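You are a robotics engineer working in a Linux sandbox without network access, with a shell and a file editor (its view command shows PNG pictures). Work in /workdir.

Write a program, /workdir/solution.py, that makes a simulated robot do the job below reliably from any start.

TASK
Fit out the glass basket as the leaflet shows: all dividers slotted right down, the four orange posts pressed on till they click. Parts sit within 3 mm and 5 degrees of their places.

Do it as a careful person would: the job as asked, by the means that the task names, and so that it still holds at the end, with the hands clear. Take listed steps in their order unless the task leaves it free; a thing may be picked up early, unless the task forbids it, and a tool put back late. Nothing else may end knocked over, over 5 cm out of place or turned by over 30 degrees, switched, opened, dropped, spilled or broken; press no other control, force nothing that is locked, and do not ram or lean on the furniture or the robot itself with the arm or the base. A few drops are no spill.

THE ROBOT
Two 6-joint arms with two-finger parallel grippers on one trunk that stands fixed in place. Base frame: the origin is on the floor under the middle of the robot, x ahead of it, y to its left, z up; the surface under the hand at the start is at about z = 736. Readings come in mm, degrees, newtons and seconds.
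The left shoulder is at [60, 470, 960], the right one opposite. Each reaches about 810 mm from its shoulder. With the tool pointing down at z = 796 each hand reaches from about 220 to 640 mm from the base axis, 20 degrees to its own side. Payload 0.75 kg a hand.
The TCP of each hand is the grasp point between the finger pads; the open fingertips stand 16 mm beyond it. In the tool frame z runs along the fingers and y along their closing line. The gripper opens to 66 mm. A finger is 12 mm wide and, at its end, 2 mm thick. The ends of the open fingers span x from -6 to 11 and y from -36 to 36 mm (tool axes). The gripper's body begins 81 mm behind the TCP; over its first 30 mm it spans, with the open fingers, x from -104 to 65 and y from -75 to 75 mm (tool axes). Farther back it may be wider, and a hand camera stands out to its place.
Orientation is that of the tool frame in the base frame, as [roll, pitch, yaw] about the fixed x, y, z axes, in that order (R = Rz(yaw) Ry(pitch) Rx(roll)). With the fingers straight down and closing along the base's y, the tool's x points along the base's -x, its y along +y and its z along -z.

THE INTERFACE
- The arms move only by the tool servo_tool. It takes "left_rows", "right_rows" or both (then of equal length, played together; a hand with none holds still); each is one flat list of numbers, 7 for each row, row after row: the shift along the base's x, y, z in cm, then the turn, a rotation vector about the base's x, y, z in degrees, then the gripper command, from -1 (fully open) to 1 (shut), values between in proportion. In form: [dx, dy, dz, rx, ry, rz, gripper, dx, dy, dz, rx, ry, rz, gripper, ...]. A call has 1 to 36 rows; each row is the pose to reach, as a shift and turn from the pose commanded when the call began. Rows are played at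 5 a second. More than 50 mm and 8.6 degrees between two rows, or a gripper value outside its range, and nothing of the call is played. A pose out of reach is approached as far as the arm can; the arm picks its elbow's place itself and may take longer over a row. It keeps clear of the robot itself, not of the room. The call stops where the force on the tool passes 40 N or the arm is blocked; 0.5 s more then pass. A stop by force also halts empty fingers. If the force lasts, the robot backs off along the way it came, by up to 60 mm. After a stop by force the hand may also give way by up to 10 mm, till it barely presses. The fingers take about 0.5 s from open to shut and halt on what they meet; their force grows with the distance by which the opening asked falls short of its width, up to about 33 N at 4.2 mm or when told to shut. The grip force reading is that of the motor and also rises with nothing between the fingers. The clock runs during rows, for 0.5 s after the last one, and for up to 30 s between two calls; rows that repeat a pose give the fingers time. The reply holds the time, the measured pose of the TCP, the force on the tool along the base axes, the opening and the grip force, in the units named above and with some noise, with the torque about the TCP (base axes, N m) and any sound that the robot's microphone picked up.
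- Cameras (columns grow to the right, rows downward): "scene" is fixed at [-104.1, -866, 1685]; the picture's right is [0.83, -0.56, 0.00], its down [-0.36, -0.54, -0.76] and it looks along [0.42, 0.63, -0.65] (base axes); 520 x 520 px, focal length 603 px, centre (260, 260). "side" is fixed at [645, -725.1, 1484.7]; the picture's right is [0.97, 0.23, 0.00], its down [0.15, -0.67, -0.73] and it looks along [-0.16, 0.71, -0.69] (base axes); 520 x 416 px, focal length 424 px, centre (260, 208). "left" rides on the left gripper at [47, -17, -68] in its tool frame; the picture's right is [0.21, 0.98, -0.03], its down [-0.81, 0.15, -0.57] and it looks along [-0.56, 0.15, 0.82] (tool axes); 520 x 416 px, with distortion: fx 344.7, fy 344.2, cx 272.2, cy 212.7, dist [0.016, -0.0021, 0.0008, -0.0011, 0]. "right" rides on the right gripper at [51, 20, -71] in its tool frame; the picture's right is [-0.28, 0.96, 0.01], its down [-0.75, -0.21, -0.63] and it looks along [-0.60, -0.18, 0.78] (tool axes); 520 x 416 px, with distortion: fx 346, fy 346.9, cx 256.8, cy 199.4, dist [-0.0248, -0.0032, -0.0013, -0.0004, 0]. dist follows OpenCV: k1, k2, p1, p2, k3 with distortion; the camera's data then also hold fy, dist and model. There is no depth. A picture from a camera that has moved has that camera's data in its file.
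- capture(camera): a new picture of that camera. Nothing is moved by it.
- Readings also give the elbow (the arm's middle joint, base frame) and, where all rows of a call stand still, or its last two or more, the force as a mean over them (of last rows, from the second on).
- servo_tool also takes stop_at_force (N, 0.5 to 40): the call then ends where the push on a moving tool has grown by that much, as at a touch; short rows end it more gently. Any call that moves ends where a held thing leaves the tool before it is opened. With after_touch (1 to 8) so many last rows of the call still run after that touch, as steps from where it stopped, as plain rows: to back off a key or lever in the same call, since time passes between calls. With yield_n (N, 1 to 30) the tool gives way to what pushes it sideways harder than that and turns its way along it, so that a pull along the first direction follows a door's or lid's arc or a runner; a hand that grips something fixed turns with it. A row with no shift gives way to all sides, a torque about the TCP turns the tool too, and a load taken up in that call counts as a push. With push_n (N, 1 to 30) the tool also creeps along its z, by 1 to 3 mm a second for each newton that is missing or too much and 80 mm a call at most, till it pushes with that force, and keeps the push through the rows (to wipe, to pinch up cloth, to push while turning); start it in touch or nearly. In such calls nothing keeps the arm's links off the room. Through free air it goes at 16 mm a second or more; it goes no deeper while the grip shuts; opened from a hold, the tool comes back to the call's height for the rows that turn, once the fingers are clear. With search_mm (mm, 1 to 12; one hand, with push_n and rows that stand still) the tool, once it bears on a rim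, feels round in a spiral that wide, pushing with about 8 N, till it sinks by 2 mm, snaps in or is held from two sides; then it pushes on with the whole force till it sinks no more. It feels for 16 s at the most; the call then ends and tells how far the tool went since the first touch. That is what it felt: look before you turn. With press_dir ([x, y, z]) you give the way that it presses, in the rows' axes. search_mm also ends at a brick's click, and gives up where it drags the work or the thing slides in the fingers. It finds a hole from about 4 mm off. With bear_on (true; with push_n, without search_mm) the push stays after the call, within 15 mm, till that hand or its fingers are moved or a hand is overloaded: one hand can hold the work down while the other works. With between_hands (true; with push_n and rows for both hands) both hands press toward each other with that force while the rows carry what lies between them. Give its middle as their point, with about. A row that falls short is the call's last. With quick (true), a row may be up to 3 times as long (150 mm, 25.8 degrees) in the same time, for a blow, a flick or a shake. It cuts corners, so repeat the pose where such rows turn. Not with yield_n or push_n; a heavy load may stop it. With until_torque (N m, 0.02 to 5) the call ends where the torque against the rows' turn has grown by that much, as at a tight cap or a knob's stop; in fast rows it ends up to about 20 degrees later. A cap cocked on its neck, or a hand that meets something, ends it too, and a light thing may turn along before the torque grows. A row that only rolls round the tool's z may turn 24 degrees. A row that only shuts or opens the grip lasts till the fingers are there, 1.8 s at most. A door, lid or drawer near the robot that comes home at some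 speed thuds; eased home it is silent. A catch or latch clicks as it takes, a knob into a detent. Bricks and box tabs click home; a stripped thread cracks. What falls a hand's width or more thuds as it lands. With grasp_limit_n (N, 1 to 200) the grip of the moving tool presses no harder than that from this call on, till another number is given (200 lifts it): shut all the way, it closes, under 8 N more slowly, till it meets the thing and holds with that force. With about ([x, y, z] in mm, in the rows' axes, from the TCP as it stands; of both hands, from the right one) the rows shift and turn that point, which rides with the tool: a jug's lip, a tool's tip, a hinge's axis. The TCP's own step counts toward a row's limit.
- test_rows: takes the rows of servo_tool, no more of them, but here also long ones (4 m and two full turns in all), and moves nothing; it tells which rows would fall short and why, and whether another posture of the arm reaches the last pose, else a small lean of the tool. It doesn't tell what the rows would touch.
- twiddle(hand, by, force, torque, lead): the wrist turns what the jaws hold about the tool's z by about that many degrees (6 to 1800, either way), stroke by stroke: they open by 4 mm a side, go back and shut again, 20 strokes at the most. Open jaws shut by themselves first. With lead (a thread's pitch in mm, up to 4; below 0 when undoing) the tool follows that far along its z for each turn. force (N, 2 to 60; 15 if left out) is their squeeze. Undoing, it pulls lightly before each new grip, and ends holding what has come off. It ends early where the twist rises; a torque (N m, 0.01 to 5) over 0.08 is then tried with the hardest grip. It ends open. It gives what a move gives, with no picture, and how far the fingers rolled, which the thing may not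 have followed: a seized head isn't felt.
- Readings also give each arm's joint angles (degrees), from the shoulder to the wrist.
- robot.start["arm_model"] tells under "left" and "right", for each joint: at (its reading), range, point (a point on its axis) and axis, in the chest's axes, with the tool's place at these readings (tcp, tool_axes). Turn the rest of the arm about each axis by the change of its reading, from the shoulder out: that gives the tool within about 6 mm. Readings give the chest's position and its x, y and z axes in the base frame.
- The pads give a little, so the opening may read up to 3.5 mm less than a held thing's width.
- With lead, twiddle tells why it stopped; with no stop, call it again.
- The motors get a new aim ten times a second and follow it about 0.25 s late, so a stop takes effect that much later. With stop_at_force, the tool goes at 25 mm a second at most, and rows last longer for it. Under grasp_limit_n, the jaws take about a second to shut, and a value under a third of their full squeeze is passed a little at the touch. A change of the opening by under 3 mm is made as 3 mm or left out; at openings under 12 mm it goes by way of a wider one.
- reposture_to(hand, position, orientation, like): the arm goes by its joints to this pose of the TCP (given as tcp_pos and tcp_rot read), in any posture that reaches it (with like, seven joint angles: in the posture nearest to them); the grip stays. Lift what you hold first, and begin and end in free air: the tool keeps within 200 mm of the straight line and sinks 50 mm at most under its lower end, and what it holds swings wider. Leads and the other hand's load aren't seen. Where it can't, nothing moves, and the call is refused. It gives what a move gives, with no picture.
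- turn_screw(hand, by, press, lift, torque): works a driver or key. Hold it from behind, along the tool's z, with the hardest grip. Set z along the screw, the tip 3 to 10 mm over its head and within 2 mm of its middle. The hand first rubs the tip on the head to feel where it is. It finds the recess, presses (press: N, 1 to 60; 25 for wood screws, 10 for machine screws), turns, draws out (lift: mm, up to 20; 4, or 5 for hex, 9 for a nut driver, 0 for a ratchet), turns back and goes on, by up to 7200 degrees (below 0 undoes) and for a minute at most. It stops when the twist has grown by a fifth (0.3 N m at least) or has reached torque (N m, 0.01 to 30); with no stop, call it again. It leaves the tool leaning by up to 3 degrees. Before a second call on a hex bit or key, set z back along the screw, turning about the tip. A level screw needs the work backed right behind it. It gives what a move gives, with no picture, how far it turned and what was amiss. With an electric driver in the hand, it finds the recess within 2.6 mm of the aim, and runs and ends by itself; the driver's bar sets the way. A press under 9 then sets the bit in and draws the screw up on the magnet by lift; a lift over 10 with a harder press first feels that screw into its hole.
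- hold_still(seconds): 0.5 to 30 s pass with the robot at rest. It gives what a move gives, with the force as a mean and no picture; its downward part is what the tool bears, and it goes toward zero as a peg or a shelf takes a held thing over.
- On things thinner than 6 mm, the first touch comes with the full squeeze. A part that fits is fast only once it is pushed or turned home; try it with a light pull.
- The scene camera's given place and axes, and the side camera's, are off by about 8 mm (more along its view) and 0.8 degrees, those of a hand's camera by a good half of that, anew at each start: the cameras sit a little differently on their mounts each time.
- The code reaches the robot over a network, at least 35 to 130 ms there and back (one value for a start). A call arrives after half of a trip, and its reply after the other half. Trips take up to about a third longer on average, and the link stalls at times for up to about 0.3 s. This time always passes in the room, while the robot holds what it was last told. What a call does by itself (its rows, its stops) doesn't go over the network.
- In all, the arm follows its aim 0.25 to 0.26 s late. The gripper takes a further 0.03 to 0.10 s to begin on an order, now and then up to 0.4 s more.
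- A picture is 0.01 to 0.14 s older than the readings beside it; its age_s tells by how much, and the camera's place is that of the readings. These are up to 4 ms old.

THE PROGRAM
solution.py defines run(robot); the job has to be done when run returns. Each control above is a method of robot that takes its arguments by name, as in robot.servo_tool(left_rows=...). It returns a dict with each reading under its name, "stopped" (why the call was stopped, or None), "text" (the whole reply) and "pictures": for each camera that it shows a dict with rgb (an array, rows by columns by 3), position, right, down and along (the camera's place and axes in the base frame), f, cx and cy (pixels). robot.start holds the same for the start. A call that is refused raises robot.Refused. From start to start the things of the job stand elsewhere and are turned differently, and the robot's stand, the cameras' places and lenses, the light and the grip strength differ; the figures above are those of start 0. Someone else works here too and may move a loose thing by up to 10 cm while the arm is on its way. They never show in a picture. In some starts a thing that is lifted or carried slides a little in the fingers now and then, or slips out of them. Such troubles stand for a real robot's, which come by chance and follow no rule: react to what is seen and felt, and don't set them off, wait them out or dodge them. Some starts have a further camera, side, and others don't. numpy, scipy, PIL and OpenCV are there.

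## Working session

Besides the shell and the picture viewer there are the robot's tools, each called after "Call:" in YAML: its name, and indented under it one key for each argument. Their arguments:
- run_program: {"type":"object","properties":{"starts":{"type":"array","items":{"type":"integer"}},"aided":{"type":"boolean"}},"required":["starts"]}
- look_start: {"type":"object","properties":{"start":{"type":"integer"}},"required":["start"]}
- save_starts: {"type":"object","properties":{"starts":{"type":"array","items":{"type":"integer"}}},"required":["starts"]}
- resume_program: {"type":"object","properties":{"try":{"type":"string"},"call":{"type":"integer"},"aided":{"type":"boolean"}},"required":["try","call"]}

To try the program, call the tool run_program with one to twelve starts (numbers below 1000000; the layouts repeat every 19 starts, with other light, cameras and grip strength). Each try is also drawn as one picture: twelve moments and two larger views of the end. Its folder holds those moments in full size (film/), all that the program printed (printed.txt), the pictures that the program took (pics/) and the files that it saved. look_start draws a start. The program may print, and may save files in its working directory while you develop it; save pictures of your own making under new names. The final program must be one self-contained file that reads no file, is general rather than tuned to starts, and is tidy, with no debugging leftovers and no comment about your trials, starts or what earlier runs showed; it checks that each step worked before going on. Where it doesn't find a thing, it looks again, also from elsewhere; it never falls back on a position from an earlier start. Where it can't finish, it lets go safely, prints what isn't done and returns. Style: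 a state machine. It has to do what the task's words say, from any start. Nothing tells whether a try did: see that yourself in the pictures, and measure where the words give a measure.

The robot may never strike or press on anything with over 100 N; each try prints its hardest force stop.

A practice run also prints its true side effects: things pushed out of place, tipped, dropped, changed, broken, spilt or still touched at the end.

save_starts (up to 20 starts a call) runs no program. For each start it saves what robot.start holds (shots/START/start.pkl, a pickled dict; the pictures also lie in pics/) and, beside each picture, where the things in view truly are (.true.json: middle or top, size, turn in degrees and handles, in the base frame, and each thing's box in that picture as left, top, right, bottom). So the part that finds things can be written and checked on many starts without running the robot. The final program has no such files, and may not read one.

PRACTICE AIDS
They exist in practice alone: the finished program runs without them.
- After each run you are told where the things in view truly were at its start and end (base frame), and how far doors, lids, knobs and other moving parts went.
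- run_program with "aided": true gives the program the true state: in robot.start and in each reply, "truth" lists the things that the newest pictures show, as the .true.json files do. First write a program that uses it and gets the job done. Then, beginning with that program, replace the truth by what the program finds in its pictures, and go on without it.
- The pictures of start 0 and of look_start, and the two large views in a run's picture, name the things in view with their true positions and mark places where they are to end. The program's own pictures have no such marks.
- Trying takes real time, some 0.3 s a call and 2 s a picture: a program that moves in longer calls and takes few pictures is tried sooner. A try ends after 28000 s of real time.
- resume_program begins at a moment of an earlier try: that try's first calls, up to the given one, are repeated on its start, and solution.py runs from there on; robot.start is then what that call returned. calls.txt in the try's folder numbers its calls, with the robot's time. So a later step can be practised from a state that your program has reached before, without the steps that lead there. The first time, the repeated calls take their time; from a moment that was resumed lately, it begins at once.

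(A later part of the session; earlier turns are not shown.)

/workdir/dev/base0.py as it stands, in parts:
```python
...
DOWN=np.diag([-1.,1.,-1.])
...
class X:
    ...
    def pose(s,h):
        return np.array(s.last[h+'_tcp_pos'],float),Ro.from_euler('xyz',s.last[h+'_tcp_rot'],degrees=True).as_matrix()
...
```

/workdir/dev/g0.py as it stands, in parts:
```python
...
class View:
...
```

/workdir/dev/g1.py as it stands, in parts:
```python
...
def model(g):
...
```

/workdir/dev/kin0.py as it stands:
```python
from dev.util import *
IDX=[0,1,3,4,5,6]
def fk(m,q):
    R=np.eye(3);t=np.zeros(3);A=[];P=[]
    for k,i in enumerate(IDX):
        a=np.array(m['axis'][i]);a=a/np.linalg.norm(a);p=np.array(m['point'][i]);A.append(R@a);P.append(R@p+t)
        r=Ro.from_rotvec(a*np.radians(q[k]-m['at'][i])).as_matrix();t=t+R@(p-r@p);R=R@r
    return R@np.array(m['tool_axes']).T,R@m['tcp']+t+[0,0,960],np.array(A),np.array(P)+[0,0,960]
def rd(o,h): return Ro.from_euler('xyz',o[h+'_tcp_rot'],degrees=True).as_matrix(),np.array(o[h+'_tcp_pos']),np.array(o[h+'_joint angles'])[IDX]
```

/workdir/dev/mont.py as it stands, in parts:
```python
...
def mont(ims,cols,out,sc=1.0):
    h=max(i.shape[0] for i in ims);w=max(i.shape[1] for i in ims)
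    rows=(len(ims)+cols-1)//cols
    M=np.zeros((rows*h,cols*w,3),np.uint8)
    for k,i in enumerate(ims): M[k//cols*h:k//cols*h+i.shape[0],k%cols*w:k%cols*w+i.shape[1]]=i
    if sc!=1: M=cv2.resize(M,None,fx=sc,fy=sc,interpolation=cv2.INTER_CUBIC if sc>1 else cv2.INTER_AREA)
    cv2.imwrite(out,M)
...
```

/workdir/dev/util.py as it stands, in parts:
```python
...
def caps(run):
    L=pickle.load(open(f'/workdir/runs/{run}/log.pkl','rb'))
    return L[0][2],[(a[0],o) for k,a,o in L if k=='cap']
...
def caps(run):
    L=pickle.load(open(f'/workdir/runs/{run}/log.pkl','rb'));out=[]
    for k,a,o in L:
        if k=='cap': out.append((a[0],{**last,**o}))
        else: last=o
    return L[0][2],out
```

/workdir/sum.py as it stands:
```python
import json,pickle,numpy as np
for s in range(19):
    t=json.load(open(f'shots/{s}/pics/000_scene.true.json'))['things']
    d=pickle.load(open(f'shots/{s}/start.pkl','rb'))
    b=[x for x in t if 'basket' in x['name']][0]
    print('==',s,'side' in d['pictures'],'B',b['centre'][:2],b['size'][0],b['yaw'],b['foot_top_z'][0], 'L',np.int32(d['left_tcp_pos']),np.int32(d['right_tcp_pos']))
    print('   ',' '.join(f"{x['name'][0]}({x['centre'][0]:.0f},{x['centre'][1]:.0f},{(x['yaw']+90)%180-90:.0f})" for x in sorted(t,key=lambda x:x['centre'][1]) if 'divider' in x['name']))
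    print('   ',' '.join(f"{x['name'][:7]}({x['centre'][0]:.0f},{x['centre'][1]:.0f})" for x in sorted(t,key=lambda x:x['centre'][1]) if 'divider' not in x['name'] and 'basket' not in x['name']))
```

```bash
cd /workdir; cat > t3.py <<'E'
from dev.g1 import *
from dev.kin0 import *
from scipy.optimize import least_squares
D=pickle.load(open('v/p2.pkl','rb'))
def grav(R,p,A,P):
    com=[((P[1]+P[2])/2,.8,1),((P[2]+P[4])/2,.7,2),(P[4]+R[:,2]*80-R[:,0]*10,.75,5)]
    return np.array([sum(A[j]@np.cross(c-P[j],[0,0,-9.81e-3*m]) for c,m,k in com if j<=k) for j in range(6)])
for s in(0,5,6,9):
  st,C=caps(f'004_start{s}')
  for h in('left','right'):
    m=st['arm_model'][h]
    b=st['truth'][0];c=np.array(b['centre']);c[2]=b['foot_top_z'][0];yaw=(b['yaw']+45)%90-45;k=b['size'][0]/354.6
    O=[]
    for d in D:
        if d['s']!=s or d['h']!=h: continue
        o=C[d['i']][1];v=View(o['pictures'][h]);Rt,pt,q=rd(o,h);R,p,A,P=fk(m,q)
        J=np.r_[A.T,np.cross(A,p-P).T];q=q+np.degrees(np.linalg.lstsq(J*np.array([300]*3+[1]*3)[:,None],np.r_[300*Ro.from_matrix(Rt@R.T).as_rotvec(),pt-p])[0])
        O.append((q,grav(R,p,A,P),d['R'],d['c'],Rt.T@v.R,Rt.T@(v.c-pt)))
    Rm=Ro.from_matrix([o[4] for o in O]).mean().as_matrix();pm=np.mean([o[5] for o in O],0)
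    def res(x,pr=True):
        Rb=Ro.from_rotvec([x[24],x[25],yaw+x[21]],degrees=True).as_matrix();r=[]
        for q,g,Rc,cc,_,_ in O:
            R,p,_,_=fk(m,q+x[:6]+x[6:12]*g+x[26:32]*np.tanh(g/.05))
            r.append(np.r_[Ro.from_matrix(R@Ro.from_rotvec(x[12:15],degrees=True).as_matrix()@Rm@(Rb@Rc).T).as_rotvec(degrees=True)*5,p+R@(pm+x[15:18])-(Rb@cc*k*(1+x[22]/100)+c+x[18:21])])
        return np.r_[np.ravel(r),x*.3/np.array([2]*6+[1]*6+[.5]*3+[4]*3+[3]*3+[.5,3,1,.5,.5]+[.3]*6)] if pr else np.array(r)
    x=least_squares(res,np.zeros(32),loss='soft_l1').x
    print(s,h,len(O),'rms',np.sqrt((res(x,0)**2).mean(0))/[5,5,5,1,1,1],'\n  off',x[:6],'flex',x[6:12],'bl',x[26:],'\n  eye',x[12:18],'base',x[18:26])
E
python3 t3.py
```

```text
0 left 28 rms [0.03 0.04 0.04 0.21 0.14 0.19] 
  off [ 1.35 -0.59 -0.27 -3.69  0.14 -0.25] flex [-0.    0.   -0.01  0.   -0.22  0.04] bl [-0.   -0.01 -0.01  0.   -0.    0.06] 
  eye [ 0.36 -0.07  0.    8.6  -1.83 -6.2 ] base [ 1.8   0.76 11.12 -0.5  -0.11 -0.   -0.36 -0.59]
0 right 21 rms [0.05 0.04 0.05 0.23 0.22 0.26] 
  off [-0.45  0.21 -0.41  3.29 -3.15 -0.96] flex [-0.   -0.    0.08  0.19 -0.19  0.01] bl [ 0.    0.   -0.01 -0.03 -0.06  0.01] 
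  eye [-0.18  0.1  -0.1   5.06  4.83  0.83] base [ 7.62  6.93 -2.33  0.12 -0.04  0.   -0.32  0.13]
5 left 28 rms [ 0.06  0.04  0.04  3.03 11.71  0.26] 
  off [ 1.45 -0.28  0.02 -1.35 -0.78  4.12] flex [ 0.   -0.    0.01 -0.02 -0.08  0.  ] bl [ 0.    0.13  0.   -0.02  0.01  0.  ] 
  eye [-0.54 -0.01 -0.23  0.31  0.9  -0.92] base [-4.25 -6.51  3.03 -1.16 -0.18  0.   -0.11 -0.06]
5 right 24 rms [0.05 0.05 0.05 0.29 0.23 0.47] 
  off [ 0.4  -0.38  0.43 -1.66  0.53 -0.51] flex [-0.    0.   -0.04 -0.19  0.1  -0.04] bl [ 0.   -0.01  0.01  0.01 -0.02 -0.06] 
  eye [ 0.24  0.34 -0.08  2.    3.78 -1.79] base [-1.98 -2.21  4.01 -0.18 -0.08  0.    0.03 -0.33]
6 left 29 rms [0.05 0.05 0.04 0.24 0.18 0.29] 
  off [-0.09  0.21  0.07  0.07 -0.33 -0.86] flex [ 0.   -0.    0.02  0.18  0.06 -0.02] bl [ 0.    0.    0.   -0.02 -0.02 -0.05] 
  eye [-0.09 -0.08 -0.02  7.84  2.18 -4.78] base [-0.27  1.2   0.18 -0.18 -0.36  0.    0.04  0.26]
6 right 26 rms [0.05 0.04 0.04 0.25 0.21 0.2 ] 
  off [-0.87 -0.02  0.06  2.69 -0.05  0.5 ] flex [-0.   -0.   -0.06 -0.05 -0.01  0.01] bl [-0.   -0.    0.    0.02  0.03  0.01] 
  eye [-0.47 -0.28  0.04  1.67 -0.02  0.88] base [ 0.36  1.72  1.54 -0.18 -0.32  0.   -0.17 -0.15]
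9 left 24 rms [0.04 0.04 0.04 1.21 9.66 0.2 ] 
  off [ 0.11 -0.4   0.34  1.56 -0.59 -2.07] flex [ 0.   -0.   -0.02  0.   -0.18 -0.01] bl [-0.   -0.01  0.01 -0.03  0.03 -0.01] 
  eye [ 0.34  0.21  0.04 -3.48  7.25  1.34] base [-1.98 -4.93  2.22 -1.05 -0.17 -0.    0.12 -0.23]
9 right 24 rms [0.04 0.03 0.04 0.2  0.22 0.23] 
  off [ 0.04 -0.2  -0.4   0.05  1.16 -1.37] flex [-0.    0.   -0.01 -0.08 -0.1  -0.06] bl [ 0.   -0.   -0.01  0.03  0.02 -0.1 ] 
  eye [  0.06  -0.01  -0.11   6.64   3.17 -19.63] base [-1.24  0.18  4.49 -0.41 -0.17  0.   -0.05 -0.34]
```

```bash
cd /workdir; cat >> dev/kin0.py <<'E'
def jacob(m,q):
    R,p,A,P=fk(m,q);return np.r_[A.T,np.cross(A,p-P).T]
def ik(m,q,Rt,pt):
    for i in range(8):
        R,p,A,P=fk(m,q);J=np.r_[A.T,np.cross(A,p-P).T];q=q+np.degrees(np.linalg.solve(J,np.r_[Ro.from_matrix(Rt@R.T).as_rotvec(),pt-p]))
    return q
def grav(R,p,A,P):
    com=[((P[1]+P[2])/2,.8,1),((P[2]+P[4])/2,.7,2),(P[4]+R[:,2]*80-R[:,0]*10,.75,5)]
    return np.array([sum(A[j]@np.cross(c-P[j],[0,0,-9.81e-3*m]) for c,m,k in com if j<=k) for j in range(6)])
def plot(series,title='',w=380,h=260,line=False):
    im=np.full((h,w,3),255,np.uint8);X=np.concatenate([s[0] for s in series]);Y=np.concatenate([s[1] for s in series])
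    x0,x1,y0,y1=X.min(),X.max()+1e-9,Y.min(),Y.max()+1e-9
    f=lambda x,y:(int(35+(x-x0)/(x1-x0)*(w-45)),int(h-20-(y-y0)/(y1-y0)*(h-40)))
    cv2.line(im,f(x0,0),f(x1,0),(200,200,200));cv2.line(im,f(0,y0),f(0,y1),(200,200,200))
    for k,(x,y) in enumerate(series):
        col=[(0,0,255),(255,0,0),(0,160,0),(0,0,0),(200,0,200),(0,160,200),(200,160,0),(120,120,120)][k%8]
        P=[f(a,b) for a,b in zip(x,y)]
        for p in P: cv2.circle(im,p,2,col,-1)
        if line: cv2.polylines(im,[np.int32(P)],False,col)
    for t,p in((f'{y1:.2f}',(0,22)),(f'{y0:.2f}',(0,h-20)),(f'{x0:.2f}',(30,h-4)),(f'{x1:.2f}',(w-45,h-4)),(title,(90,12))): cv2.putText(im,t,p,0,.38,(0,0,0))
    return im
E
cat > t4.py <<'E'
from dev.kin0 import *
S=[]
for s in(0,5,6,9):
  L=pickle.load(open(f'runs/004_start{s}/log.pkl','rb'));st=L[0][2]
  for h in('left','right'):
    m=st['arm_model'][h];rows=[]
    for k,a,o in L:
        if k=='go' and a[0]==h:
            Rt,pt,q=rd(o,h);q=ik(m,q,Rt,pt);qc=ik(m,q,a[2],a[1]);tau=jacob(m,q).T@np.r_[o[h+'_wrist_torque'],np.array(o[h+'_force'])/1000]
            rows.append([qc-q,tau,grav(*fk(m,q))])
    S.append(np.array(rows))
ims=[plot([(a[:,0,j],a[:,1,j]) for a in S[:6]],f'j{j} tau vs lag') for j in range(6)]+[plot([(a[:,2,j],a[:,0,j]) for a in S[:6]],f'j{j} lag vs grav') for j in range(6)]
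mont(ims,4,'v/a.png')
for a in S:
    print(*[np.linalg.lstsq(np.c_[a[:,0,j],a[:,2,j],np.ones(len(a))],-a[:,1,j])[0] for j in range(6)])
E
python3 t4.py
```

```text
[ 0.02  0.   -0.  ] [ 0.05 -0.14  0.31] [ 0.21 -3.26  9.61] [-0.01 -0.28 -0.02] [-0.04  3.52 -1.19] [-0.    0.13  0.01]
[ 0.63  0.   -0.3 ] [-0.06 -0.12  0.01] [ 1.28 -4.05 13.27] [ 0.06 -0.47  0.04] [-0.55 -0.42 -0.49] [ 0.02 -0.16  0.  ]
[ 0.36  0.   -0.11] [-0.08 -0.19  0.58] [ 1.17  0.32 -1.4 ] [0.1  0.02 0.09] [-0.47  3.77 -0.86] [-0.01 -0.35  0.  ]
[-0.55  0.    0.25] [ 0.04 -0.11  0.35] [ 0.77  0.05 -0.96] [-0.   -0.31 -0.  ] [-0.39  4.88 -1.36] [0.   0.56 0.  ]
[ 0.39  0.   -0.16] [-0.  -0.1  0.3] [ 0.68 -0.94  2.24] [ 0.02 -0.34  0.02] [-0.22  1.88 -0.84] [ 0.02 -0.05 -0.  ]
[-0.04  0.    0.12] [-0.03 -0.14  0.33] [ 0.69 -1.66  4.97] [-0.02 -0.04 -0.04] [-0.56  1.09 -0.85] [ 0.    1.05 -0.  ]
[ 0.28  0.   -0.11] [-0.11 -0.2   0.5 ] [ 1.4  -1.62  4.22] [-0.04  0.52 -0.03] [-0.88  2.89 -1.24] [-0. -1. -0.]
[ 0.35  0.   -0.23] [-0.14 -0.24  0.72] [ 1.36 -5.81 17.64] [ 0.06 -0.17  0.12] [-0.38 -0.83 -0.74] [ 0.  -1.1 -0. ]
```

View /workdir/v/a.png

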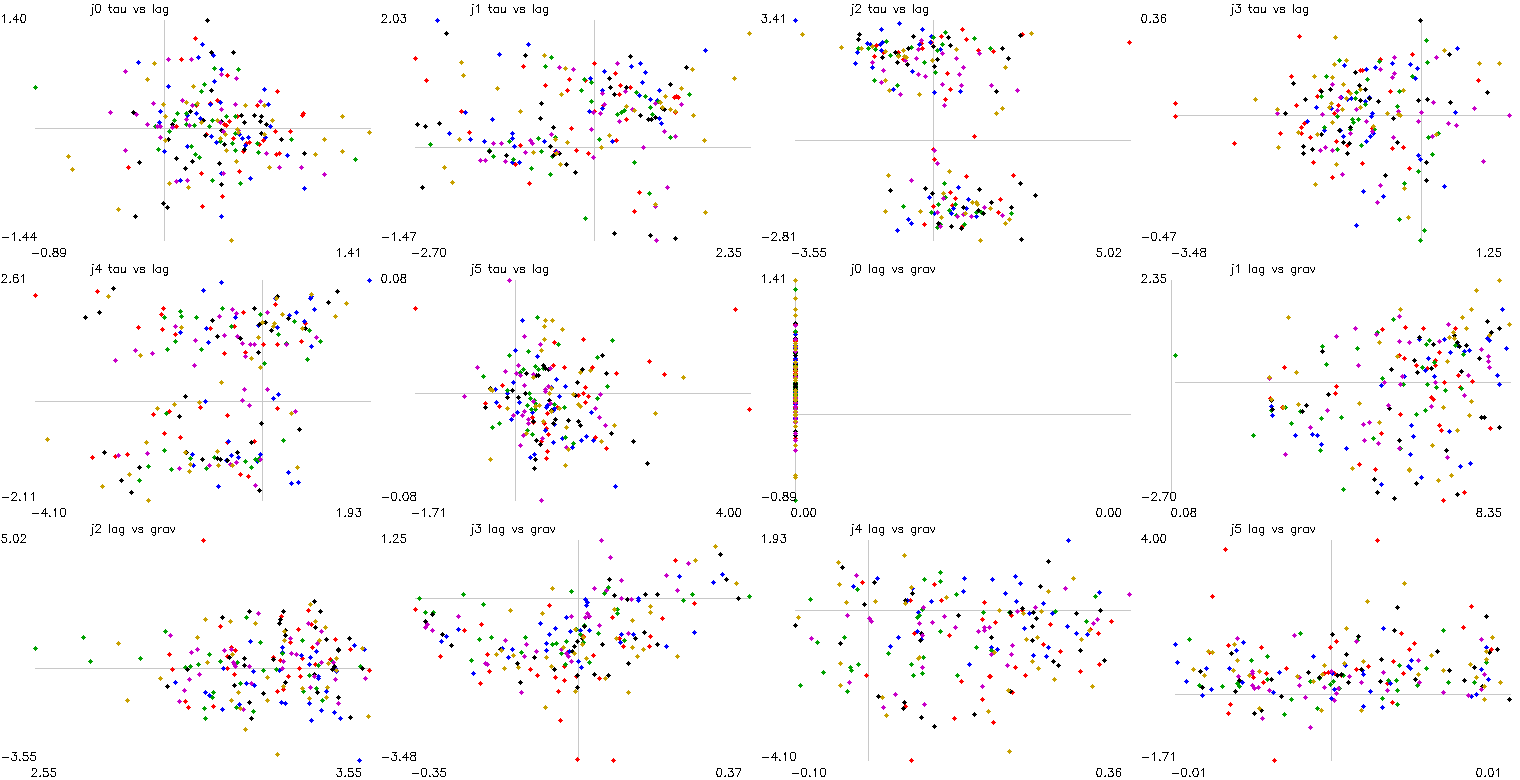

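```bash
cd /workdir; (cat dev/base0.py; sed -n '2,/^def grav/p' dev/kin0.py | head -n -1; cat) > solution.py <<'E'
def run(robot):
    st=robot.start;log=[]
    try:
        M=st['arm_model'];cmd={h:(DOWN,np.array(st[h+'_tcp_pos'])) for h in M};Q={h:rd(st,h)[2] for h in M}
        def go(qs,n=1,hold=0,tag=''):
            kw={}
            for h,q in qs.items():
                rows=[]
                for i in list(range(1,n+1))+[n]*hold:
                    R,p,_,_=fk(M[h],Q[h]+(q-Q[h])*i/n);R=Ro.from_matrix(R).as_matrix()
                    rows+=[*((p-cmd[h][1])/10),*Ro.from_matrix(R@cmd[h][0].T).as_rotvec(degrees=True),-1]
                kw[h+'_rows']=[float(x) for x in rows];cmd[h]=(R,p);Q[h]=q
            o=robot.servo_tool(**kw);log.append((tag,dict(Q),dict(cmd),o))
        o=robot.servo_tool(left_rows=[0,0,0,0,0,0,-1],right_rows=[0,0,0,0,0,0,-1]);log.append(('still',dict(Q),dict(cmd),o))
        q0={'left':np.array([40,25,70,5,60,0.]),'right':np.array([10,5,100,-10,60,20.])}
        go(q0,12,tag='go')
        for i in range(3): go(q0,tag='hold')
        tri=np.r_[np.arange(0,3.01,.25),np.arange(2.75,-3.01,-.25),np.arange(-2.75,.01,.25),np.arange(.05,1.01,.05),np.arange(.9,-2.51,-.1)]
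        for a in tri: go({h:q0[h]+a for h in M},tag='tri')
        for n in(1,3,8):
            for a in(2,0,-2,0,1.5,-1): go({h:q0[h]+a*np.array([1,1,-1,1,1,1]) for h in M},n+1,tag='n%d'%n)
        log.append(('test',robot.test_rows(left_rows=[50,0,0,0,0,0,-1])))
    finally:
        pickle.dump((st,log),open('log.pkl','wb'))
E
```

```text
(no output)
```

Call:
run_program:
  starts: [0,9]
  aided: true

```text
start 0: the program ran to its end; ended at 119 s after 128 calls; force stops 0; side effects: none; picture: runs/005_start0/film.png
truly, at the start (base frame, mm): beige glass basket middle [555.0, 25.0, 779.0], turned -89.0 degrees; grey divider middle [493.0, 457.0, 771.0], turned -166.0 degrees; blue divider middle [578.0, -379.0, 771.0], turned 2.0 degrees; grey divider middle [574.0, -270.0, 771.0], turned -178.0 degrees; blue divider middle [537.0, 293.0, 771.0], turned -171.0 degrees; grey divider middle [572.0, -216.0, 771.0], turned -178.0 degrees; blue divider middle [576.0, -325.0, 771.0], turned -178.0 degrees; grey divider middle [519.0, 351.0, 771.0], turned -166.0 degrees; blue divider middle [506.0, 404.0, 771.0], turned 15.0 degrees; orange stacking post middle [398.0, 347.0, 765.0], turned 58.0 degrees; orange stacking post middle [437.0, -303.0, 765.0], turned 38.0 degrees; orange stacking post middle [717.0, -294.0, 765.0], turned -35.0 degrees; black drain tray middle [575.0, -297.0, 748.0], turned -88.0 degrees; black drain tray middle [513.0, 377.0, 748.0], turned -76.0 degrees
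truly, at the end (base frame, mm): beige glass basket middle [555.0, 25.0, 779.0], turned -89.0 degrees; grey divider middle [493.0, 457.0, 771.0], turned -166.0 degrees; blue divider middle [578.0, -379.0, 771.0], turned 2.0 degrees; grey divider middle [574.0, -270.0, 771.0], turned -178.0 degrees; blue divider middle [537.0, 293.0, 771.0], turned -171.0 degrees; grey divider middle [572.0, -216.0, 771.0], turned -178.0 degrees; blue divider middle [576.0, -325.0, 771.0], turned -178.0 degrees; grey divider middle [519.0, 351.0, 771.0], turned -166.0 degrees; blue divider middle [506.0, 404.0, 771.0], turned 15.0 degrees; orange stacking post middle [398.0, 347.0, 765.0], turned 58.0 degrees; orange stacking post middle [437.0, -303.0, 765.0], turned 38.0 degrees; orange stacking post middle [717.0, -294.0, 765.0], turned -35.0 degrees; new white cartridge middle [666.0, -456.0, 773.0], turned -86.0 degrees; black drain tray middle [575.0, -297.0, 748.0], turned -88.0 degrees; red cross handle middle [694.0, -577.0, 831.0], turned -86.0 degrees; chrome shroud middle [694.0, -577.0, 793.0], turned -86.0 degrees

start 9: the program ran to its end; ended at 115 s after 128 calls; force stops 0; side effects: none; picture: runs/005_start9/film.png
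truly, at the start (base frame, mm): beige glass basket middle [419.0, 140.0, 775.0], turned -82.0 degrees; grey divider middle [379.0, 539.0, 766.0], turned -179.0 degrees; blue divider middle [507.0, -118.0, 766.0], turned 178.0 degrees; grey divider middle [381.0, 487.0, 766.0], turned -179.0 degrees; blue divider middle [505.0, -170.0, 766.0], turned 178.0 degrees; grey divider middle [382.0, 436.0, 766.0], turned -179.0 degrees; blue divider middle [504.0, -221.0, 766.0], turned 178.0 degrees; grey divider middle [383.0, 385.0, 766.0], turned -179.0 degrees; blue divider middle [502.0, -272.0, 766.0], turned 178.0 degrees; orange stacking post middle [262.0, 459.0, 761.0], turned -11.0 degrees; orange stacking post middle [376.0, -190.0, 761.0], turned 74.0 degrees; orange stacking post middle [500.0, 464.0, 761.0], turned 60.0 degrees; orange stacking post middle [624.0, -199.0, 761.0], turned -73.0 degrees; black drain tray middle [505.0, -195.0, 746.0], turned -92.0 degrees; black drain tray middle [381.0, 462.0, 746.0], turned -89.0 degrees
truly, at the end (base frame, mm): beige glass basket middle [419.0, 140.0, 775.0], turned -82.0 degrees; grey divider middle [379.0, 539.0, 766.0], turned -179.0 degrees; blue divider middle [507.0, -118.0, 766.0], turned 178.0 degrees; grey divider middle [381.0, 487.0, 766.0], turned -179.0 degrees; blue divider middle [505.0, -170.0, 766.0], turned 178.0 degrees; grey divider middle [382.0, 436.0, 766.0], turned -179.0 degrees; blue divider middle [504.0, -221.0, 766.0], turned 178.0 degrees; grey divider middle [383.0, 385.0, 766.0], turned -179.0 degrees; blue divider middle [502.0, -272.0, 766.0], turned 178.0 degrees; orange stacking post middle [262.0, 459.0, 761.0], turned -11.0 degrees; orange stacking post middle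 [376.0, -190.0, 761.0], turned 74.0 degrees; orange stacking post middle [500.0, 464.0, 761.0], turned 60.0 degrees; orange stacking post middle [624.0, -199.0, 761.0], turned -73.0 degrees; red cross handle middle [626.0, -519.0, 829.0], turned -82.0 degrees; new white cartridge middle [589.0, -399.0, 771.0], turned -82.0 degrees; chrome shroud middle [626.0, -519.0, 791.0], turned -82.0 degrees
```

```bash
cd /workdir; cat > t4.py <<'E'
from dev.kin0 import *
S=[];S2=[]
for s in(0,9):
  st,L=pickle.load(open(f'runs/005_start{s}/log.pkl','rb'))
  if s==0: print(L[-1][1]['text'])
  for h in('left','right'):
    m=st['arm_model'][h];rows=[];r2=[]
    print([o[h+'_tcp_pos'] for o in [st]+[l[3] for l in L[:5]]])
    for tag,Q,cmd,o in L[:-1]:
        Rt,pt,q=rd(o,h);q=ik(m,q,Rt,pt)
        if tag=='tri': rows.append([Q[h],q])
        if tag[0]=='n': r2.append([Q[h],q])
    a=np.array(rows);S.append(a-a[0,0]);S2.append(np.array(r2)-a[0,0])
ims=[plot([(a[:,0,j],a[:,1,j]) for a in S],f'j{j} q vs cmd',line=True,w=520,h=380) for j in range(6)]+[plot([(a[:,0,j],a[:,1,j]-a[:,0,j]) for a in S2],f'j{j} err vs cmd',w=520,h=380) for j in range(6)]
mont(ims,3,'v/a.png')
E
python3 t4.py
```

```text
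left hand would fall short: row 1 (row 1: the arm is stretched; short by 395.0 mm and 0.0 degrees; no clear posture reaches the last pose from here)
[[344.3, 82.7, 993.9], [344.3, 82.6, 993.9], [481.0, 94.9, 998.4], [481.1, 94.7, 998.5], [481.1, 94.7, 998.5], [481.1, 94.7, 998.5]]
[[356.8, -218.6, 1041.8], [357.3, -219.4, 1041.9], [484.2, -423.4, 979.5], [484.9, -423.9, 979.3], [484.9, -423.9, 979.3], [484.9, -423.9, 979.3]]
[[437.9, 307.2, 1034.1], [437.8, 307.2, 1034.1], [481.8, 100.1, 998.3], [481.8, 98.6, 998.6], [481.8, 98.6, 998.6], [481.8, 98.6, 998.6]]
[[349.0, -55.6, 956.6], [348.7, -55.3, 956.6], [487.6, -422.6, 982.8], [487.6, -422.6, 982.7], [487.6, -422.6, 982.7], [487.6, -422.6, 982.7]]
```

View /workdir/v/a.png

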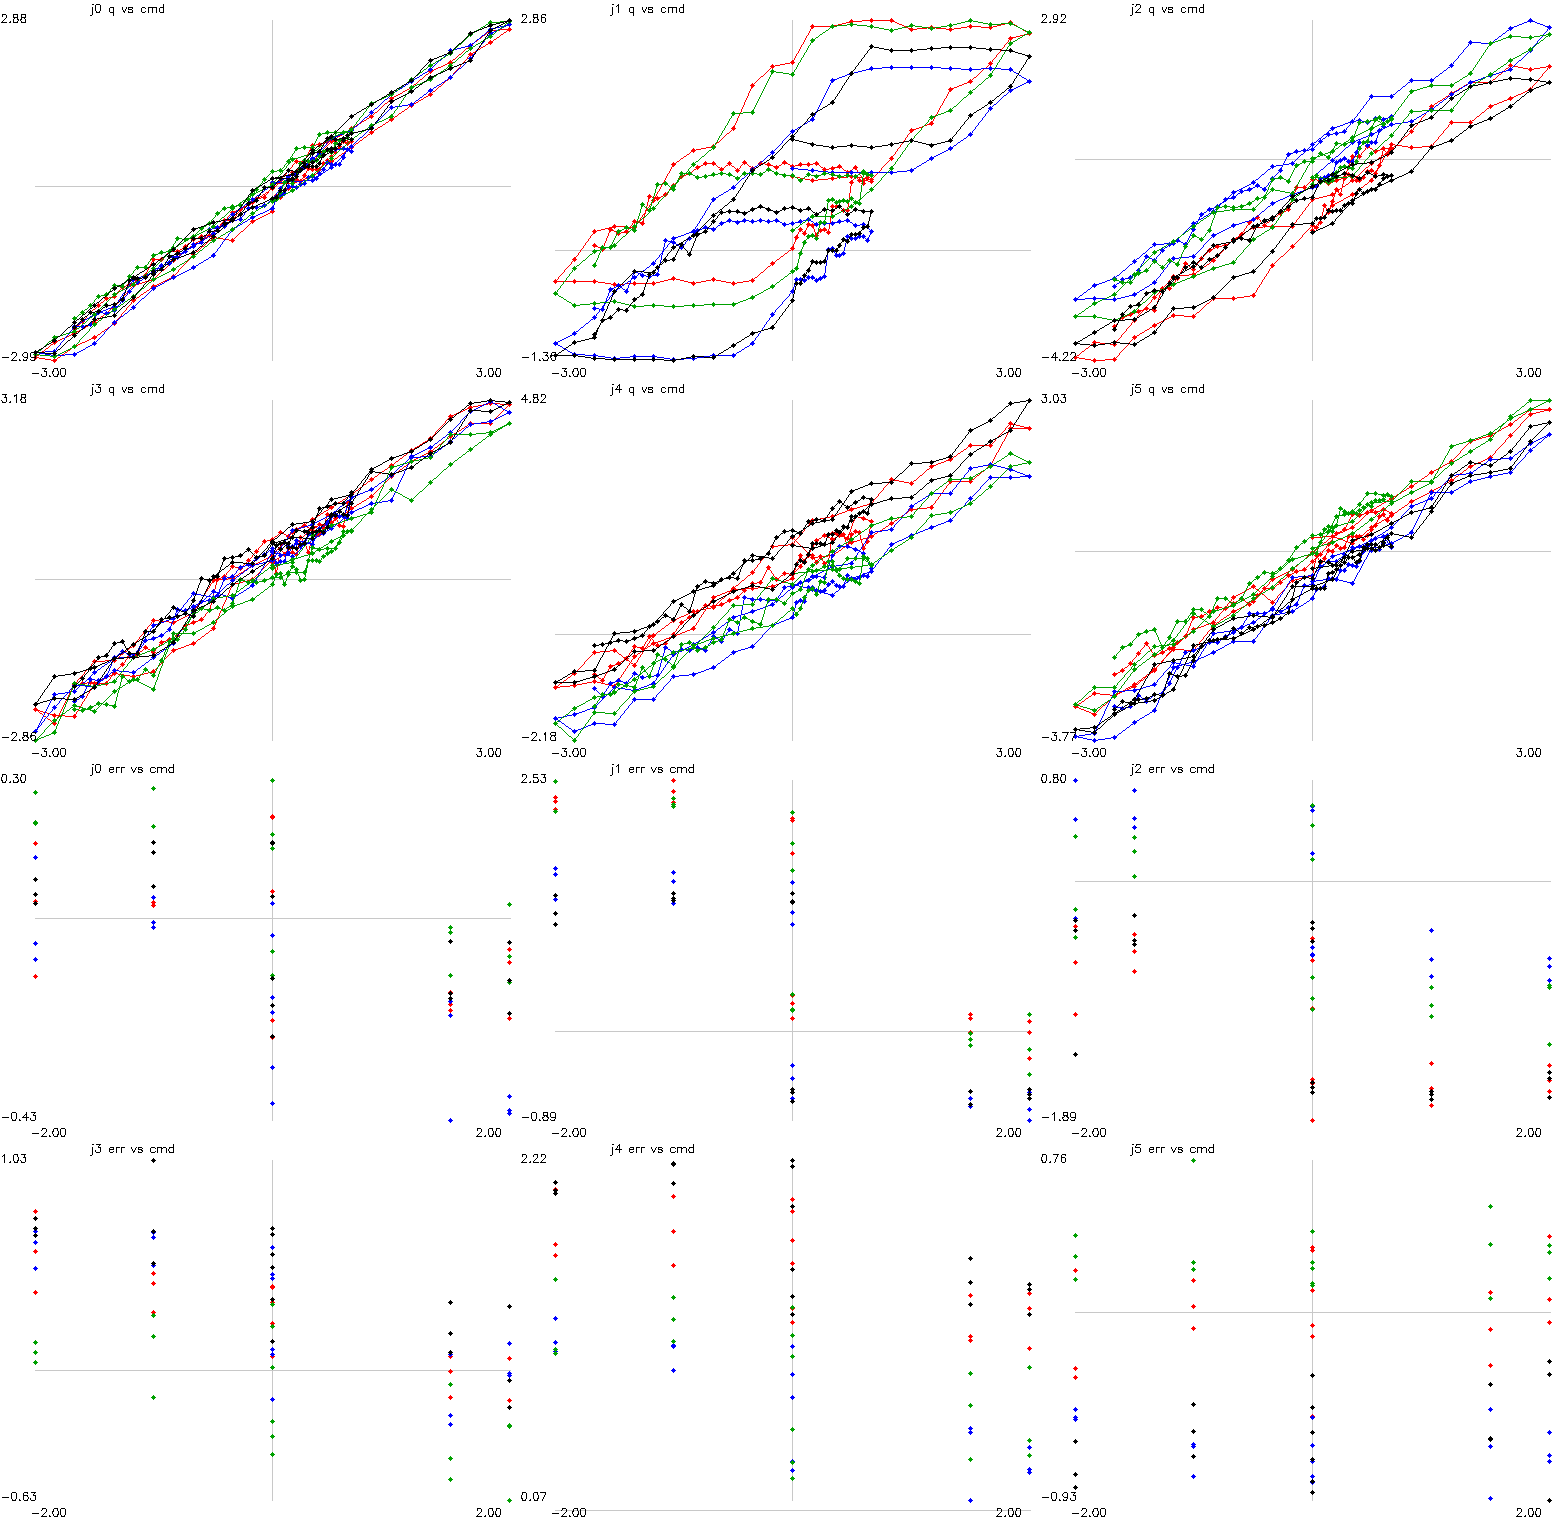

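```bash
cd /workdir; cat > t5.py <<'E'
from dev.kin0 import *
import json
N={.25:[],.05:[],.1:[]};NC=[]
for s in(0,9):
  st,L=pickle.load(open(f'runs/005_start{s}/log.pkl','rb'))
  for h in('left','right'):
    m=st['arm_model'][h];a=[]
    for tag,Q,cmd,o in L[:-1]:
        Rt,pt,q=rd(o,h);q=ik(m,q,Rt,pt)
        if tag=='tri': a.append([Q[h],q])
    d=np.diff(np.array(a),axis=0)
    for i in range(9,len(d)):
        if all(np.sign(d[i-k,0,0])==np.sign(d[i,0,0]) for k in range(9)): N[abs(d[i,0,0]).round(2)].append(d[i,1]-d[i,0])
for k in N: print(k,np.std(N[k],0))
print(np.corrcoef(np.array(N[.25]+N[.05]).T))
c=st=pickle.load(open('shots/0/start.pkl','rb'))['pictures']['side']
for u,v in((132,215),(0,365)):
    r=c['along']+c['right']*(u-260)/c['f']+c['down']*(v-208)/c['f'];print('platform',c['position']+r*(833-c['position'][2])/r[2])
for u,v in((132,415),(246,89)):
    r=c['along']+c['right']*(u-260)/c['f']+c['down']*(v-208)/c['f'];print('table',c['position']+r*(736-c['position'][2])/r[2])
for s in range(19):
    t=json.load(open(f'shots/{s}/pics/000_scene.true.json'))['things'];b=[x for x in t if 'basket' in x['name']][0]
    k=b['size'][0]/354.6;Rb=Ro.from_euler('z',(b['yaw']+45)%90-45,degrees=True).as_matrix();c=np.r_[b['centre'][:2],b['foot_top_z'][0]]
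    ng=sum('grey' in x['name'] and x['centre'][1]>c[1] for x in t)
    def w(sg,p,d,lean=35): return int(np.linalg.norm(c+Rb@(np.array(p)*k-np.array(d)*200*np.sin(np.radians(lean)))+[0,0,200*np.cos(np.radians(lean))]-[60,470*sg,960]))
    o=f'{s:2d} gL={ng}'
    for sg in(1,-1): o+=f" grey{'LR'[sg<0]} "+str([w(sg,[-62,y,130],[1,0,0]) for y in(102,34,-34,-102)])
    for sg in(1,-1): o+=f" blue{'LR'[sg<0]} "+str([w(sg,[x,62*sg,130],[0,-sg,0]) for x in(34,102)])
    pp=[]
    for sg in(1,-1):
        p=np.array([163,163*sg,110]);d=Rb.T@(c+Rb@p*k-[60,470*sg,0]);d[2]=0;pp.append(w(sg,p,d/np.linalg.norm(d)))
    print(o,'post',pp)
E
python3 t5.py
```

```text
0.25 [0.1  0.15 0.17 0.2  0.2  0.2 ]
0.05 [0.07 0.1  0.11 0.14 0.16 0.11]
0.1 [0.07 0.1  0.13 0.14 0.18 0.14]
[[ 1.    0.03  0.01 -0.66 -0.11  0.74]
 [ 0.03  1.   -0.54  0.12  0.65 -0.  ]
 [ 0.01 -0.54  1.   -0.1  -0.57 -0.03]
 [-0.66  0.12 -0.1   1.    0.19 -0.59]
 [-0.11  0.65 -0.57  0.19  1.   -0.11]
 [ 0.74 -0.   -0.03 -0.59 -0.11  1.  ]]
platform [ 220.53 -138.69  833.  ]
platform [ 165.23 -505.58  833.  ]
table [ 370.27 -499.99  736.  ]
table [274.09 651.87 736.  ]
 0 gL=2 greyL [474, 526, 582, 640] greyR [676, 618, 562, 509] blueL [594, 654] blueR [624, 683] post [599, 627]
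 1 gL=3 greyL [497, 533, 574, 618] greyR [666, 607, 548, 489] blueL [648, 708] blueR [534, 579] post [652, 520]
 2 gL=4 greyL [467, 533, 600, 668] greyR [574, 519, 467, 420] blueL [505, 553] blueR [568, 633] post [492, 580]
 3 gL=4 greyL [475, 523, 576, 632] greyR [683, 620, 559, 500] blueL [615, 679] blueR [594, 651] post [625, 594]
 4 gL=2 greyL [425, 487, 550, 614] greyR [605, 545, 487, 432] blueL [485, 536] blueR [538, 596] post [477, 540]
 5 gL=4 greyL [373, 434, 495, 556] greyR [648, 597, 548, 503] blueL [403, 449] blueR [623, 680] post [390, 624]
 6 gL=4 greyL [395, 458, 522, 588] greyR [651, 590, 531, 474] blueL [477, 534] blueR [584, 644] post [477, 589]
 7 gL=4 greyL [423, 483, 546, 609] greyR [622, 563, 505, 450] blueL [497, 551] blueR [554, 612] post [493, 556]
 8 gL=4 greyL [388, 431, 478, 529] greyR [723, 664, 606, 549] blueL [525, 584] blueR [601, 647] post [528, 588]
 9 gL=4 greyL [318, 375, 435, 495] greyR [705, 646, 589, 534] blueL [402, 457] blueR [609, 660] post [401, 602]
10 gL=4 greyL [450, 494, 543, 597] greyR [706, 641, 577, 515] blueL [604, 669] blueR [586, 639] post [616, 580]
11 gL=4 greyL [472, 534, 597, 661] greyR [601, 548, 499, 454] blueL [525, 575] blueR [598, 661] post [516, 606]
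12 gL=4 greyL [446, 511, 577, 643] greyR [592, 538, 488, 442] blueL [479, 526] blueR [586, 649] post [465, 595]
13 gL=2 greyL [553, 610, 670, 731] greyR [532, 469, 409, 352] blueL [651, 708] blueR [468, 530] post [651, 475]
14 gL=2 greyL [450, 503, 559, 616] greyR [628, 570, 513, 458] blueL [549, 604] blueR [546, 600] post [548, 543]
15 gL=4 greyL [347, 404, 464, 525] greyR [725, 668, 612, 559] blueL [448, 507] blueR [662, 718] post [451, 662]
16 gL=2 greyL [498, 558, 619, 680] greyR [604, 552, 503, 458] blueL [566, 617] blueR [600, 661] post [558, 606]
17 gL=4 greyL [471, 529, 588, 648] greyR [570, 515, 462, 412] blueL [523, 570] blueR [523, 579] post [511, 523]
18 gL=4 greyL [455, 521, 588, 655] greyR [575, 517, 461, 409] blueL [501, 551] blueR [542, 606] post [490, 552]
```

```bash
cd /workdir; df -h . | tail -1; du -sh runs
```

```text
/dev/vda        252G  1.8G   80G   3% /
306M	runs
```

Call:
save_starts:
  starts: [19,38,57,22,41,34,53,32]

```text
shots/19: start.pkl, pics/000_scene.true.json, pics/000_right.true.json, pics/000_left.true.json, pics/000_side.true.json
shots/38: start.pkl, pics/000_scene.true.json, pics/000_right.true.json, pics/000_left.true.json, pics/000_side.true.json
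shots/57: start.pkl, pics/000_scene.true.json, pics/000_right.true.json, pics/000_left.true.json, pics/000_side.true.json
shots/22: start.pkl, pics/000_scene.true.json, pics/000_right.true.json, pics/000_left.true.json, pics/000_side.true.json
shots/41: start.pkl, pics/000_scene.true.json, pics/000_right.true.json, pics/000_left.true.json, pics/000_side.true.json
shots/34: start.pkl, pics/000_scene.true.json, pics/000_right.true.json, pics/000_left.true.json, pics/000_side.true.json
shots/53: start.pkl, pics/000_scene.true.json, pics/000_right.true.json, pics/000_left.true.json, pics/000_side.true.json
shots/32: start.pkl, pics/000_scene.true.json, pics/000_right.true.json, pics/000_left.true.json, pics/000_side.true.json
```

```bash
cd /workdir; sed -i 's/for s in range(19):/import sys\nfor s in map(int,sys.argv[1:]):/' sum.py; python3 sum.py 0 19 38 57 22 41 34 53 32 | grep -v orange
```

```text
== 0 True B [555.0, 25.0] 354.0 -89.0 736.0 L [344  82 993] [ 356 -218 1041]
    b(578,-379,2) b(576,-325,2) g(574,-270,2) g(572,-216,2) b(537,293,9) g(519,351,14) b(506,404,15) g(493,457,14)
== 19 True B [555.0, 25.0] 354.0 -89.0 736.0 L [ 343   86 1016] [ 376 -235  997]
    b(578,-380,2) b(576,-325,2) g(574,-270,2) g(572,-216,2) b(537,293,9) g(519,351,14) b(506,404,15) g(493,457,14)
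== 38 True B [555.0, 25.0] 354.0 -89.0 736.0 L [335 115 988] [ 358 -217 1032]
    b(578,-379,2) b(576,-325,2) g(574,-270,2) g(572,-216,2) b(537,293,9) g(519,351,14) b(506,404,15) g(493,457,14)
== 57 True B [555.0, 25.0] 354.0 -89.0 736.0 L [ 338  104 1007] [ 369 -197 1030]
    b(578,-380,2) b(576,-325,2) g(574,-270,2) g(572,-216,2) b(537,293,9) g(519,351,14) b(506,404,15) g(493,457,14)
== 22 True B [548.0, 9.0] 362.0 -95.0 747.0 L [ 319  155 1053] [ 260 -127 1092]
    b(521,-431,-3) b(527,-364,-4) b(530,-309,-4) b(534,-253,-4) g(559,294,1) g(558,350,1) g(557,405,1) g(557,461,11)
== 41 True B [548.0, 9.0] 362.0 -95.0 747.0 L [ 332  122 1023] [ 374 -186 1018]
    b(521,-431,-3) b(527,-364,-4) b(530,-309,-4) b(534,-253,-4) g(559,294,1) g(558,350,1) g(557,405,1) g(557,461,11)
== 34 True B [477.0, 148.0] 347.0 -80.0 738.0 L [ 326  262 1079] [351 -35 962]
    b(564,-316,10) b(548,-248,14) b(535,-196,14) b(512,-128,16) g(401,359,11) g(390,425,10) g(381,477,10) g(371,530,2)
== 53 True B [477.0, 148.0] 347.0 -80.0 738.0 L [ 348  330 1068] [352 -27 962]
    b(564,-316,10) b(548,-248,14) b(535,-196,14) b(512,-128,16) g(401,359,11) g(390,425,11) g(380,478,11) g(371,530,2)
== 32 True B [482.0, -137.0] 362.0 -97.0 748.0 L [ 288   28 1051] [ 428 -396 1080]
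    b(447,-573,0) g(455,-523,-4) g(459,-467,-4) b(464,-412,-5) g(521,124,-4) b(525,161,-8) b(533,216,-8) g(541,271,-8)
```

```bash
cd /workdir; mkdir -p src; cat > src/a_geometry.py <<'E'
import itertools

import cv2
import numpy as np
from scipy.optimize import least_squares
from scipy.spatial.transform import Rotation

# --------------------------------------------------------------------------
# Poses: 4 x 4 matrices in mm; angles in degrees
# --------------------------------------------------------------------------

X, Y, Z = np.eye(3)
NONE = np.zeros(3)
norm = np.linalg.norm
inverse = np.linalg.inv


def shift(offset):
    matrix = np.eye(4)
    matrix[:3, 3] = offset
    return matrix


def turn(axis, degrees):
    """A turn about a unit axis; an array of angles gives an array of poses."""
    angle = np.radians(np.asarray(degrees, float))[..., None, None]
    x, y, z = axis
    cross = np.array([[0, -z, y, 0], [z, 0, -x, 0], [-y, x, 0, 0], [0, 0, 0, 0]])
    return np.eye(4) + np.sin(angle) * cross + (1 - np.cos(angle)) * (cross @ cross)


def nudged(pose, change):
    """The pose turned about its own origin by change[:3] and shifted by change[3:]."""
    result = shift(pose[:3, 3] + change[3:])
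    result[:3, :3] = cv2.Rodrigues(np.radians(change[:3]))[0] @ pose[:3, :3]
    return result


def difference(pose, other):
    """The change that nudges other into pose."""
    rotation = pose[..., :3, :3] @ np.swapaxes(other[..., :3, :3], -1, -2)
    angles = Rotation.from_matrix(rotation).as_rotvec(degrees=True)
    return np.concatenate([angles, pose[..., :3, 3] - other[..., :3, 3]], -1)


def carried(pose, points):
    return np.asarray(points, float) @ pose[:3, :3].T + pose[:3, 3]


def heading(direction):
    return np.degrees(np.arctan2(direction[1], direction[0]))


def wrapped(degrees, period=360):
    return (degrees + period / 2) % period - period / 2


def levelled(pose):
    return shift(pose[:3, 3]) @ turn(Z, heading(pose[:3, 0]))


def hand_pose(point, yaw=0, lean=0):
    """Fingers down at point, closing across the heading yaw, tips leaning toward it."""
    return shift(point) @ turn(Z, yaw) @ turn(Y, 180 - lean)


class Trouble(Exception):
    """A step did not work out."""


class Chain:
    """One arm's kinematics: waist, shoulder, elbow, forearm roll, wrist, tool roll."""

    def __init__(self, model, chest):
        points = np.array(model["point"])
        self.shoulder = points[1] + chest
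        self.upper = norm(points[3] - points[1])
        self.fore = norm(points[5] - points[3])
        self.hand = norm(model["tcp"] - points[5])

    def links(self, joints):
        """The frame after each joint, then the tool's."""
        q = np.moveaxis(joints, -1, 0)
        waist = shift(self.shoulder) @ turn(Z, q[0])
        upper = waist @ turn(Y, q[1])
        fore = upper @ shift(self.upper * Z) @ turn(Y, q[2])
        roll = fore @ shift(self.fore * Z) @ turn(Z, q[3])
        wrist = roll @ turn(Y, q[4])
        return waist, upper, fore, roll, wrist, wrist @ shift(self.hand * Z) @ turn(Z, q[5])

    def forward(self, joints):
        return self.links(joints)[-1]

    def jacobian(self, joints):
        """The tool's change, as in nudged, for a degree of each joint."""
        links = np.array(self.links(joints))
        axes = links[range(6), :3, [2, 1, 1, 2, 1, 2]]
        levers = links[-1, :3, 3] - links[:, :3, 3]
        return np.vstack([axes.T, np.radians(np.cross(axes, levers)).T])

    def wrist(self, tool):
        return tool[:3, 3] - self.hand * tool[:3, 2] - self.shoulder

    def backward(self, tool):
        """The joints for a pose; beyond reach, those of the stretched arm."""
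        wrist = self.wrist(tool)
        cosine = (wrist @ wrist - self.upper ** 2 - self.fore ** 2) / (2 * self.upper * self.fore)
        bend = np.arccos(np.clip(cosine, -0.97, 0.98))
        inner = np.arctan2(self.fore * np.sin(bend), self.upper + self.fore * np.cos(bend))
        rise = np.arctan2(norm(wrist[:2]), wrist[2]) - inner
        rest = (turn(Z, heading(wrist)) @ turn(Y, np.degrees(rise + bend))).T @ tool
        return np.degrees([np.arctan2(wrist[1], wrist[0]), rise, bend,
                           np.arctan2(rest[1, 2], rest[0, 2]),
                           np.arccos(np.clip(rest[2, 2], -1, 1)),
                           np.arctan2(rest[2, 1], -rest[2, 0])])

    def loads(self, joints):
        """Roughly the torque of the arm's own weight on each joint, in N m."""
        links = np.array(self.links(joints))
        axes = links[range(6), :3, [2, 1, 1, 2, 1, 2]]
        upper, fore, hand = np.cross(links[[1, 2, 5], :3, 2], -Z) * [[5.5], [3.2], [0.6]]
        return (axes * [NONE, upper + fore + hand, fore + hand, hand, hand, NONE]).sum(1)


E
cat > t4.py <<'E'
import pickle
from src.a_geometry import *
np.set_printoptions(precision=2,suppress=True,linewidth=200)
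def rd(o,h):
    T=shift(o[h+'_tcp_pos']);T[:3,:3]=Rotation.from_euler('xyz',o[h+'_tcp_rot'],degrees=True).as_matrix();return T
for s in(0,5,6,9):
  L=pickle.load(open(f'runs/004_start{s}/log.pkl','rb'));st=L[0][2]
  for h in('left','right'):
    ch=Chain(st['arm_model'][h],[0,0,960]);T0=rd(st,h);C=[];Q=[]
    for k,a,o in L:
        if k=='go' and a[0]==h:
            T=shift(a[1]);T[:3,:3]=a[2];C.append(T);Q.append(ch.backward(rd(o,h)))
    Q=np.array(Q);G=np.array([ch.loads(q) for q in Q])
    D=[]
    for a,b in zip([T0]+C[:-1],C):
        d=difference(b,a);q=ch.backward(a);w=np.array([.2,1.2,.4,.3,.3,.3])
        for t in np.linspace(0,1,20): u=ch.backward(nudged(a,d*t));q=np.clip(q,u-w,u+w)
        D.append((u-q)/w)
    D=np.array(D)
    def res(x):
        U=np.array([ch.backward(shift(x[3:6])@c@nudged(np.eye(4),np.r_[x[:3],0,0,0])) for c in C])
        return (U-Q+x[6:12]*G-D*(x[12:18]+np.array([0,x[18],0,0,0,0])*G))
    x=least_squares(lambda x:np.r_[res(x).ravel(),x*.01],np.zeros(19),loss='soft_l1',f_scale=.3).x
    Tc=shift(x[3:6])@T0@nudged(np.eye(4),np.r_[x[:3],0,0,0])
    print(s,h[0],'rot',difference(Tc,hand_pose(NONE))[:3],'pos',x[3:6],'sag',x[7:11],'half',x[12:19],'mad',np.median(abs(res(x)),0)*1.48)
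E
python3 t4.py
```

```text
0 l rot [-0.35 -0.17 -0.07] pos [-0.36  0.01  9.56] sag [0.21 0.11 0.2  0.41] half [0.17 0.5  0.46 0.1  0.2  0.14 0.09] mad [0.14 0.1  0.2  0.16 0.17 0.21]
0 r rot [ 0.2  -0.2   0.24] pos [-0.65 -1.09  6.28] sag [0.23 0.05 0.14 0.33] half [0.2  0.88 0.5  0.16 0.22 0.28 0.07] mad [0.13 0.14 0.28 0.2  0.25 0.28]
5 l rot [-0.17 -0.29 -0.06] pos [-0.44  0.64  6.03] sag [ 0.19  0.15  0.67 -0.72] half [0.13 0.85 0.5  0.14 0.26 0.24 0.04] mad [0.09 0.08 0.15 0.12 0.21 0.23]
5 r rot [ 0.35 -0.47  0.05] pos [ 0.61  0.76 10.42] sag [0.2  0.12 0.99 0.48] half [0.12 0.42 0.44 0.09 0.18 0.2  0.11] mad [0.09 0.13 0.19 0.21 0.21 0.17]
6 l rot [-0.28 -0.47  0.05] pos [ 0.97 -0.44  9.27] sag [0.21 0.12 1.15 1.29] half [0.16 0.66 0.41 0.07 0.13 0.31 0.08] mad [0.16 0.18 0.32 0.17 0.24 0.15]
6 r rot [ 0.58 -0.37  0.19] pos [-1.48 -0.59 11.84] sag [0.23 0.09 0.59 0.71] half [0.12 0.64 0.31 0.16 0.15 0.24 0.09] mad [0.14 0.28 0.4  0.13 0.25 0.19]
9 l rot [-0.09 -0.34 -0.01] pos [0.08 0.17 7.63] sag [0.2  0.11 0.62 0.88] half [0.17 0.59 0.5  0.15 0.17 0.2  0.06] mad [0.08 0.14 0.17 0.12 0.2  0.13]
9 r rot [ 0.29 -0.02  0.07] pos [-0.27  0.07 10.55] sag [ 0.23  0.05 -0.36  0.53] half [0.13 0.4  0.5  0.14 0.21 0.18 0.12] mad [0.11 0.1  0.2  0.17 0.22 0.25]
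```

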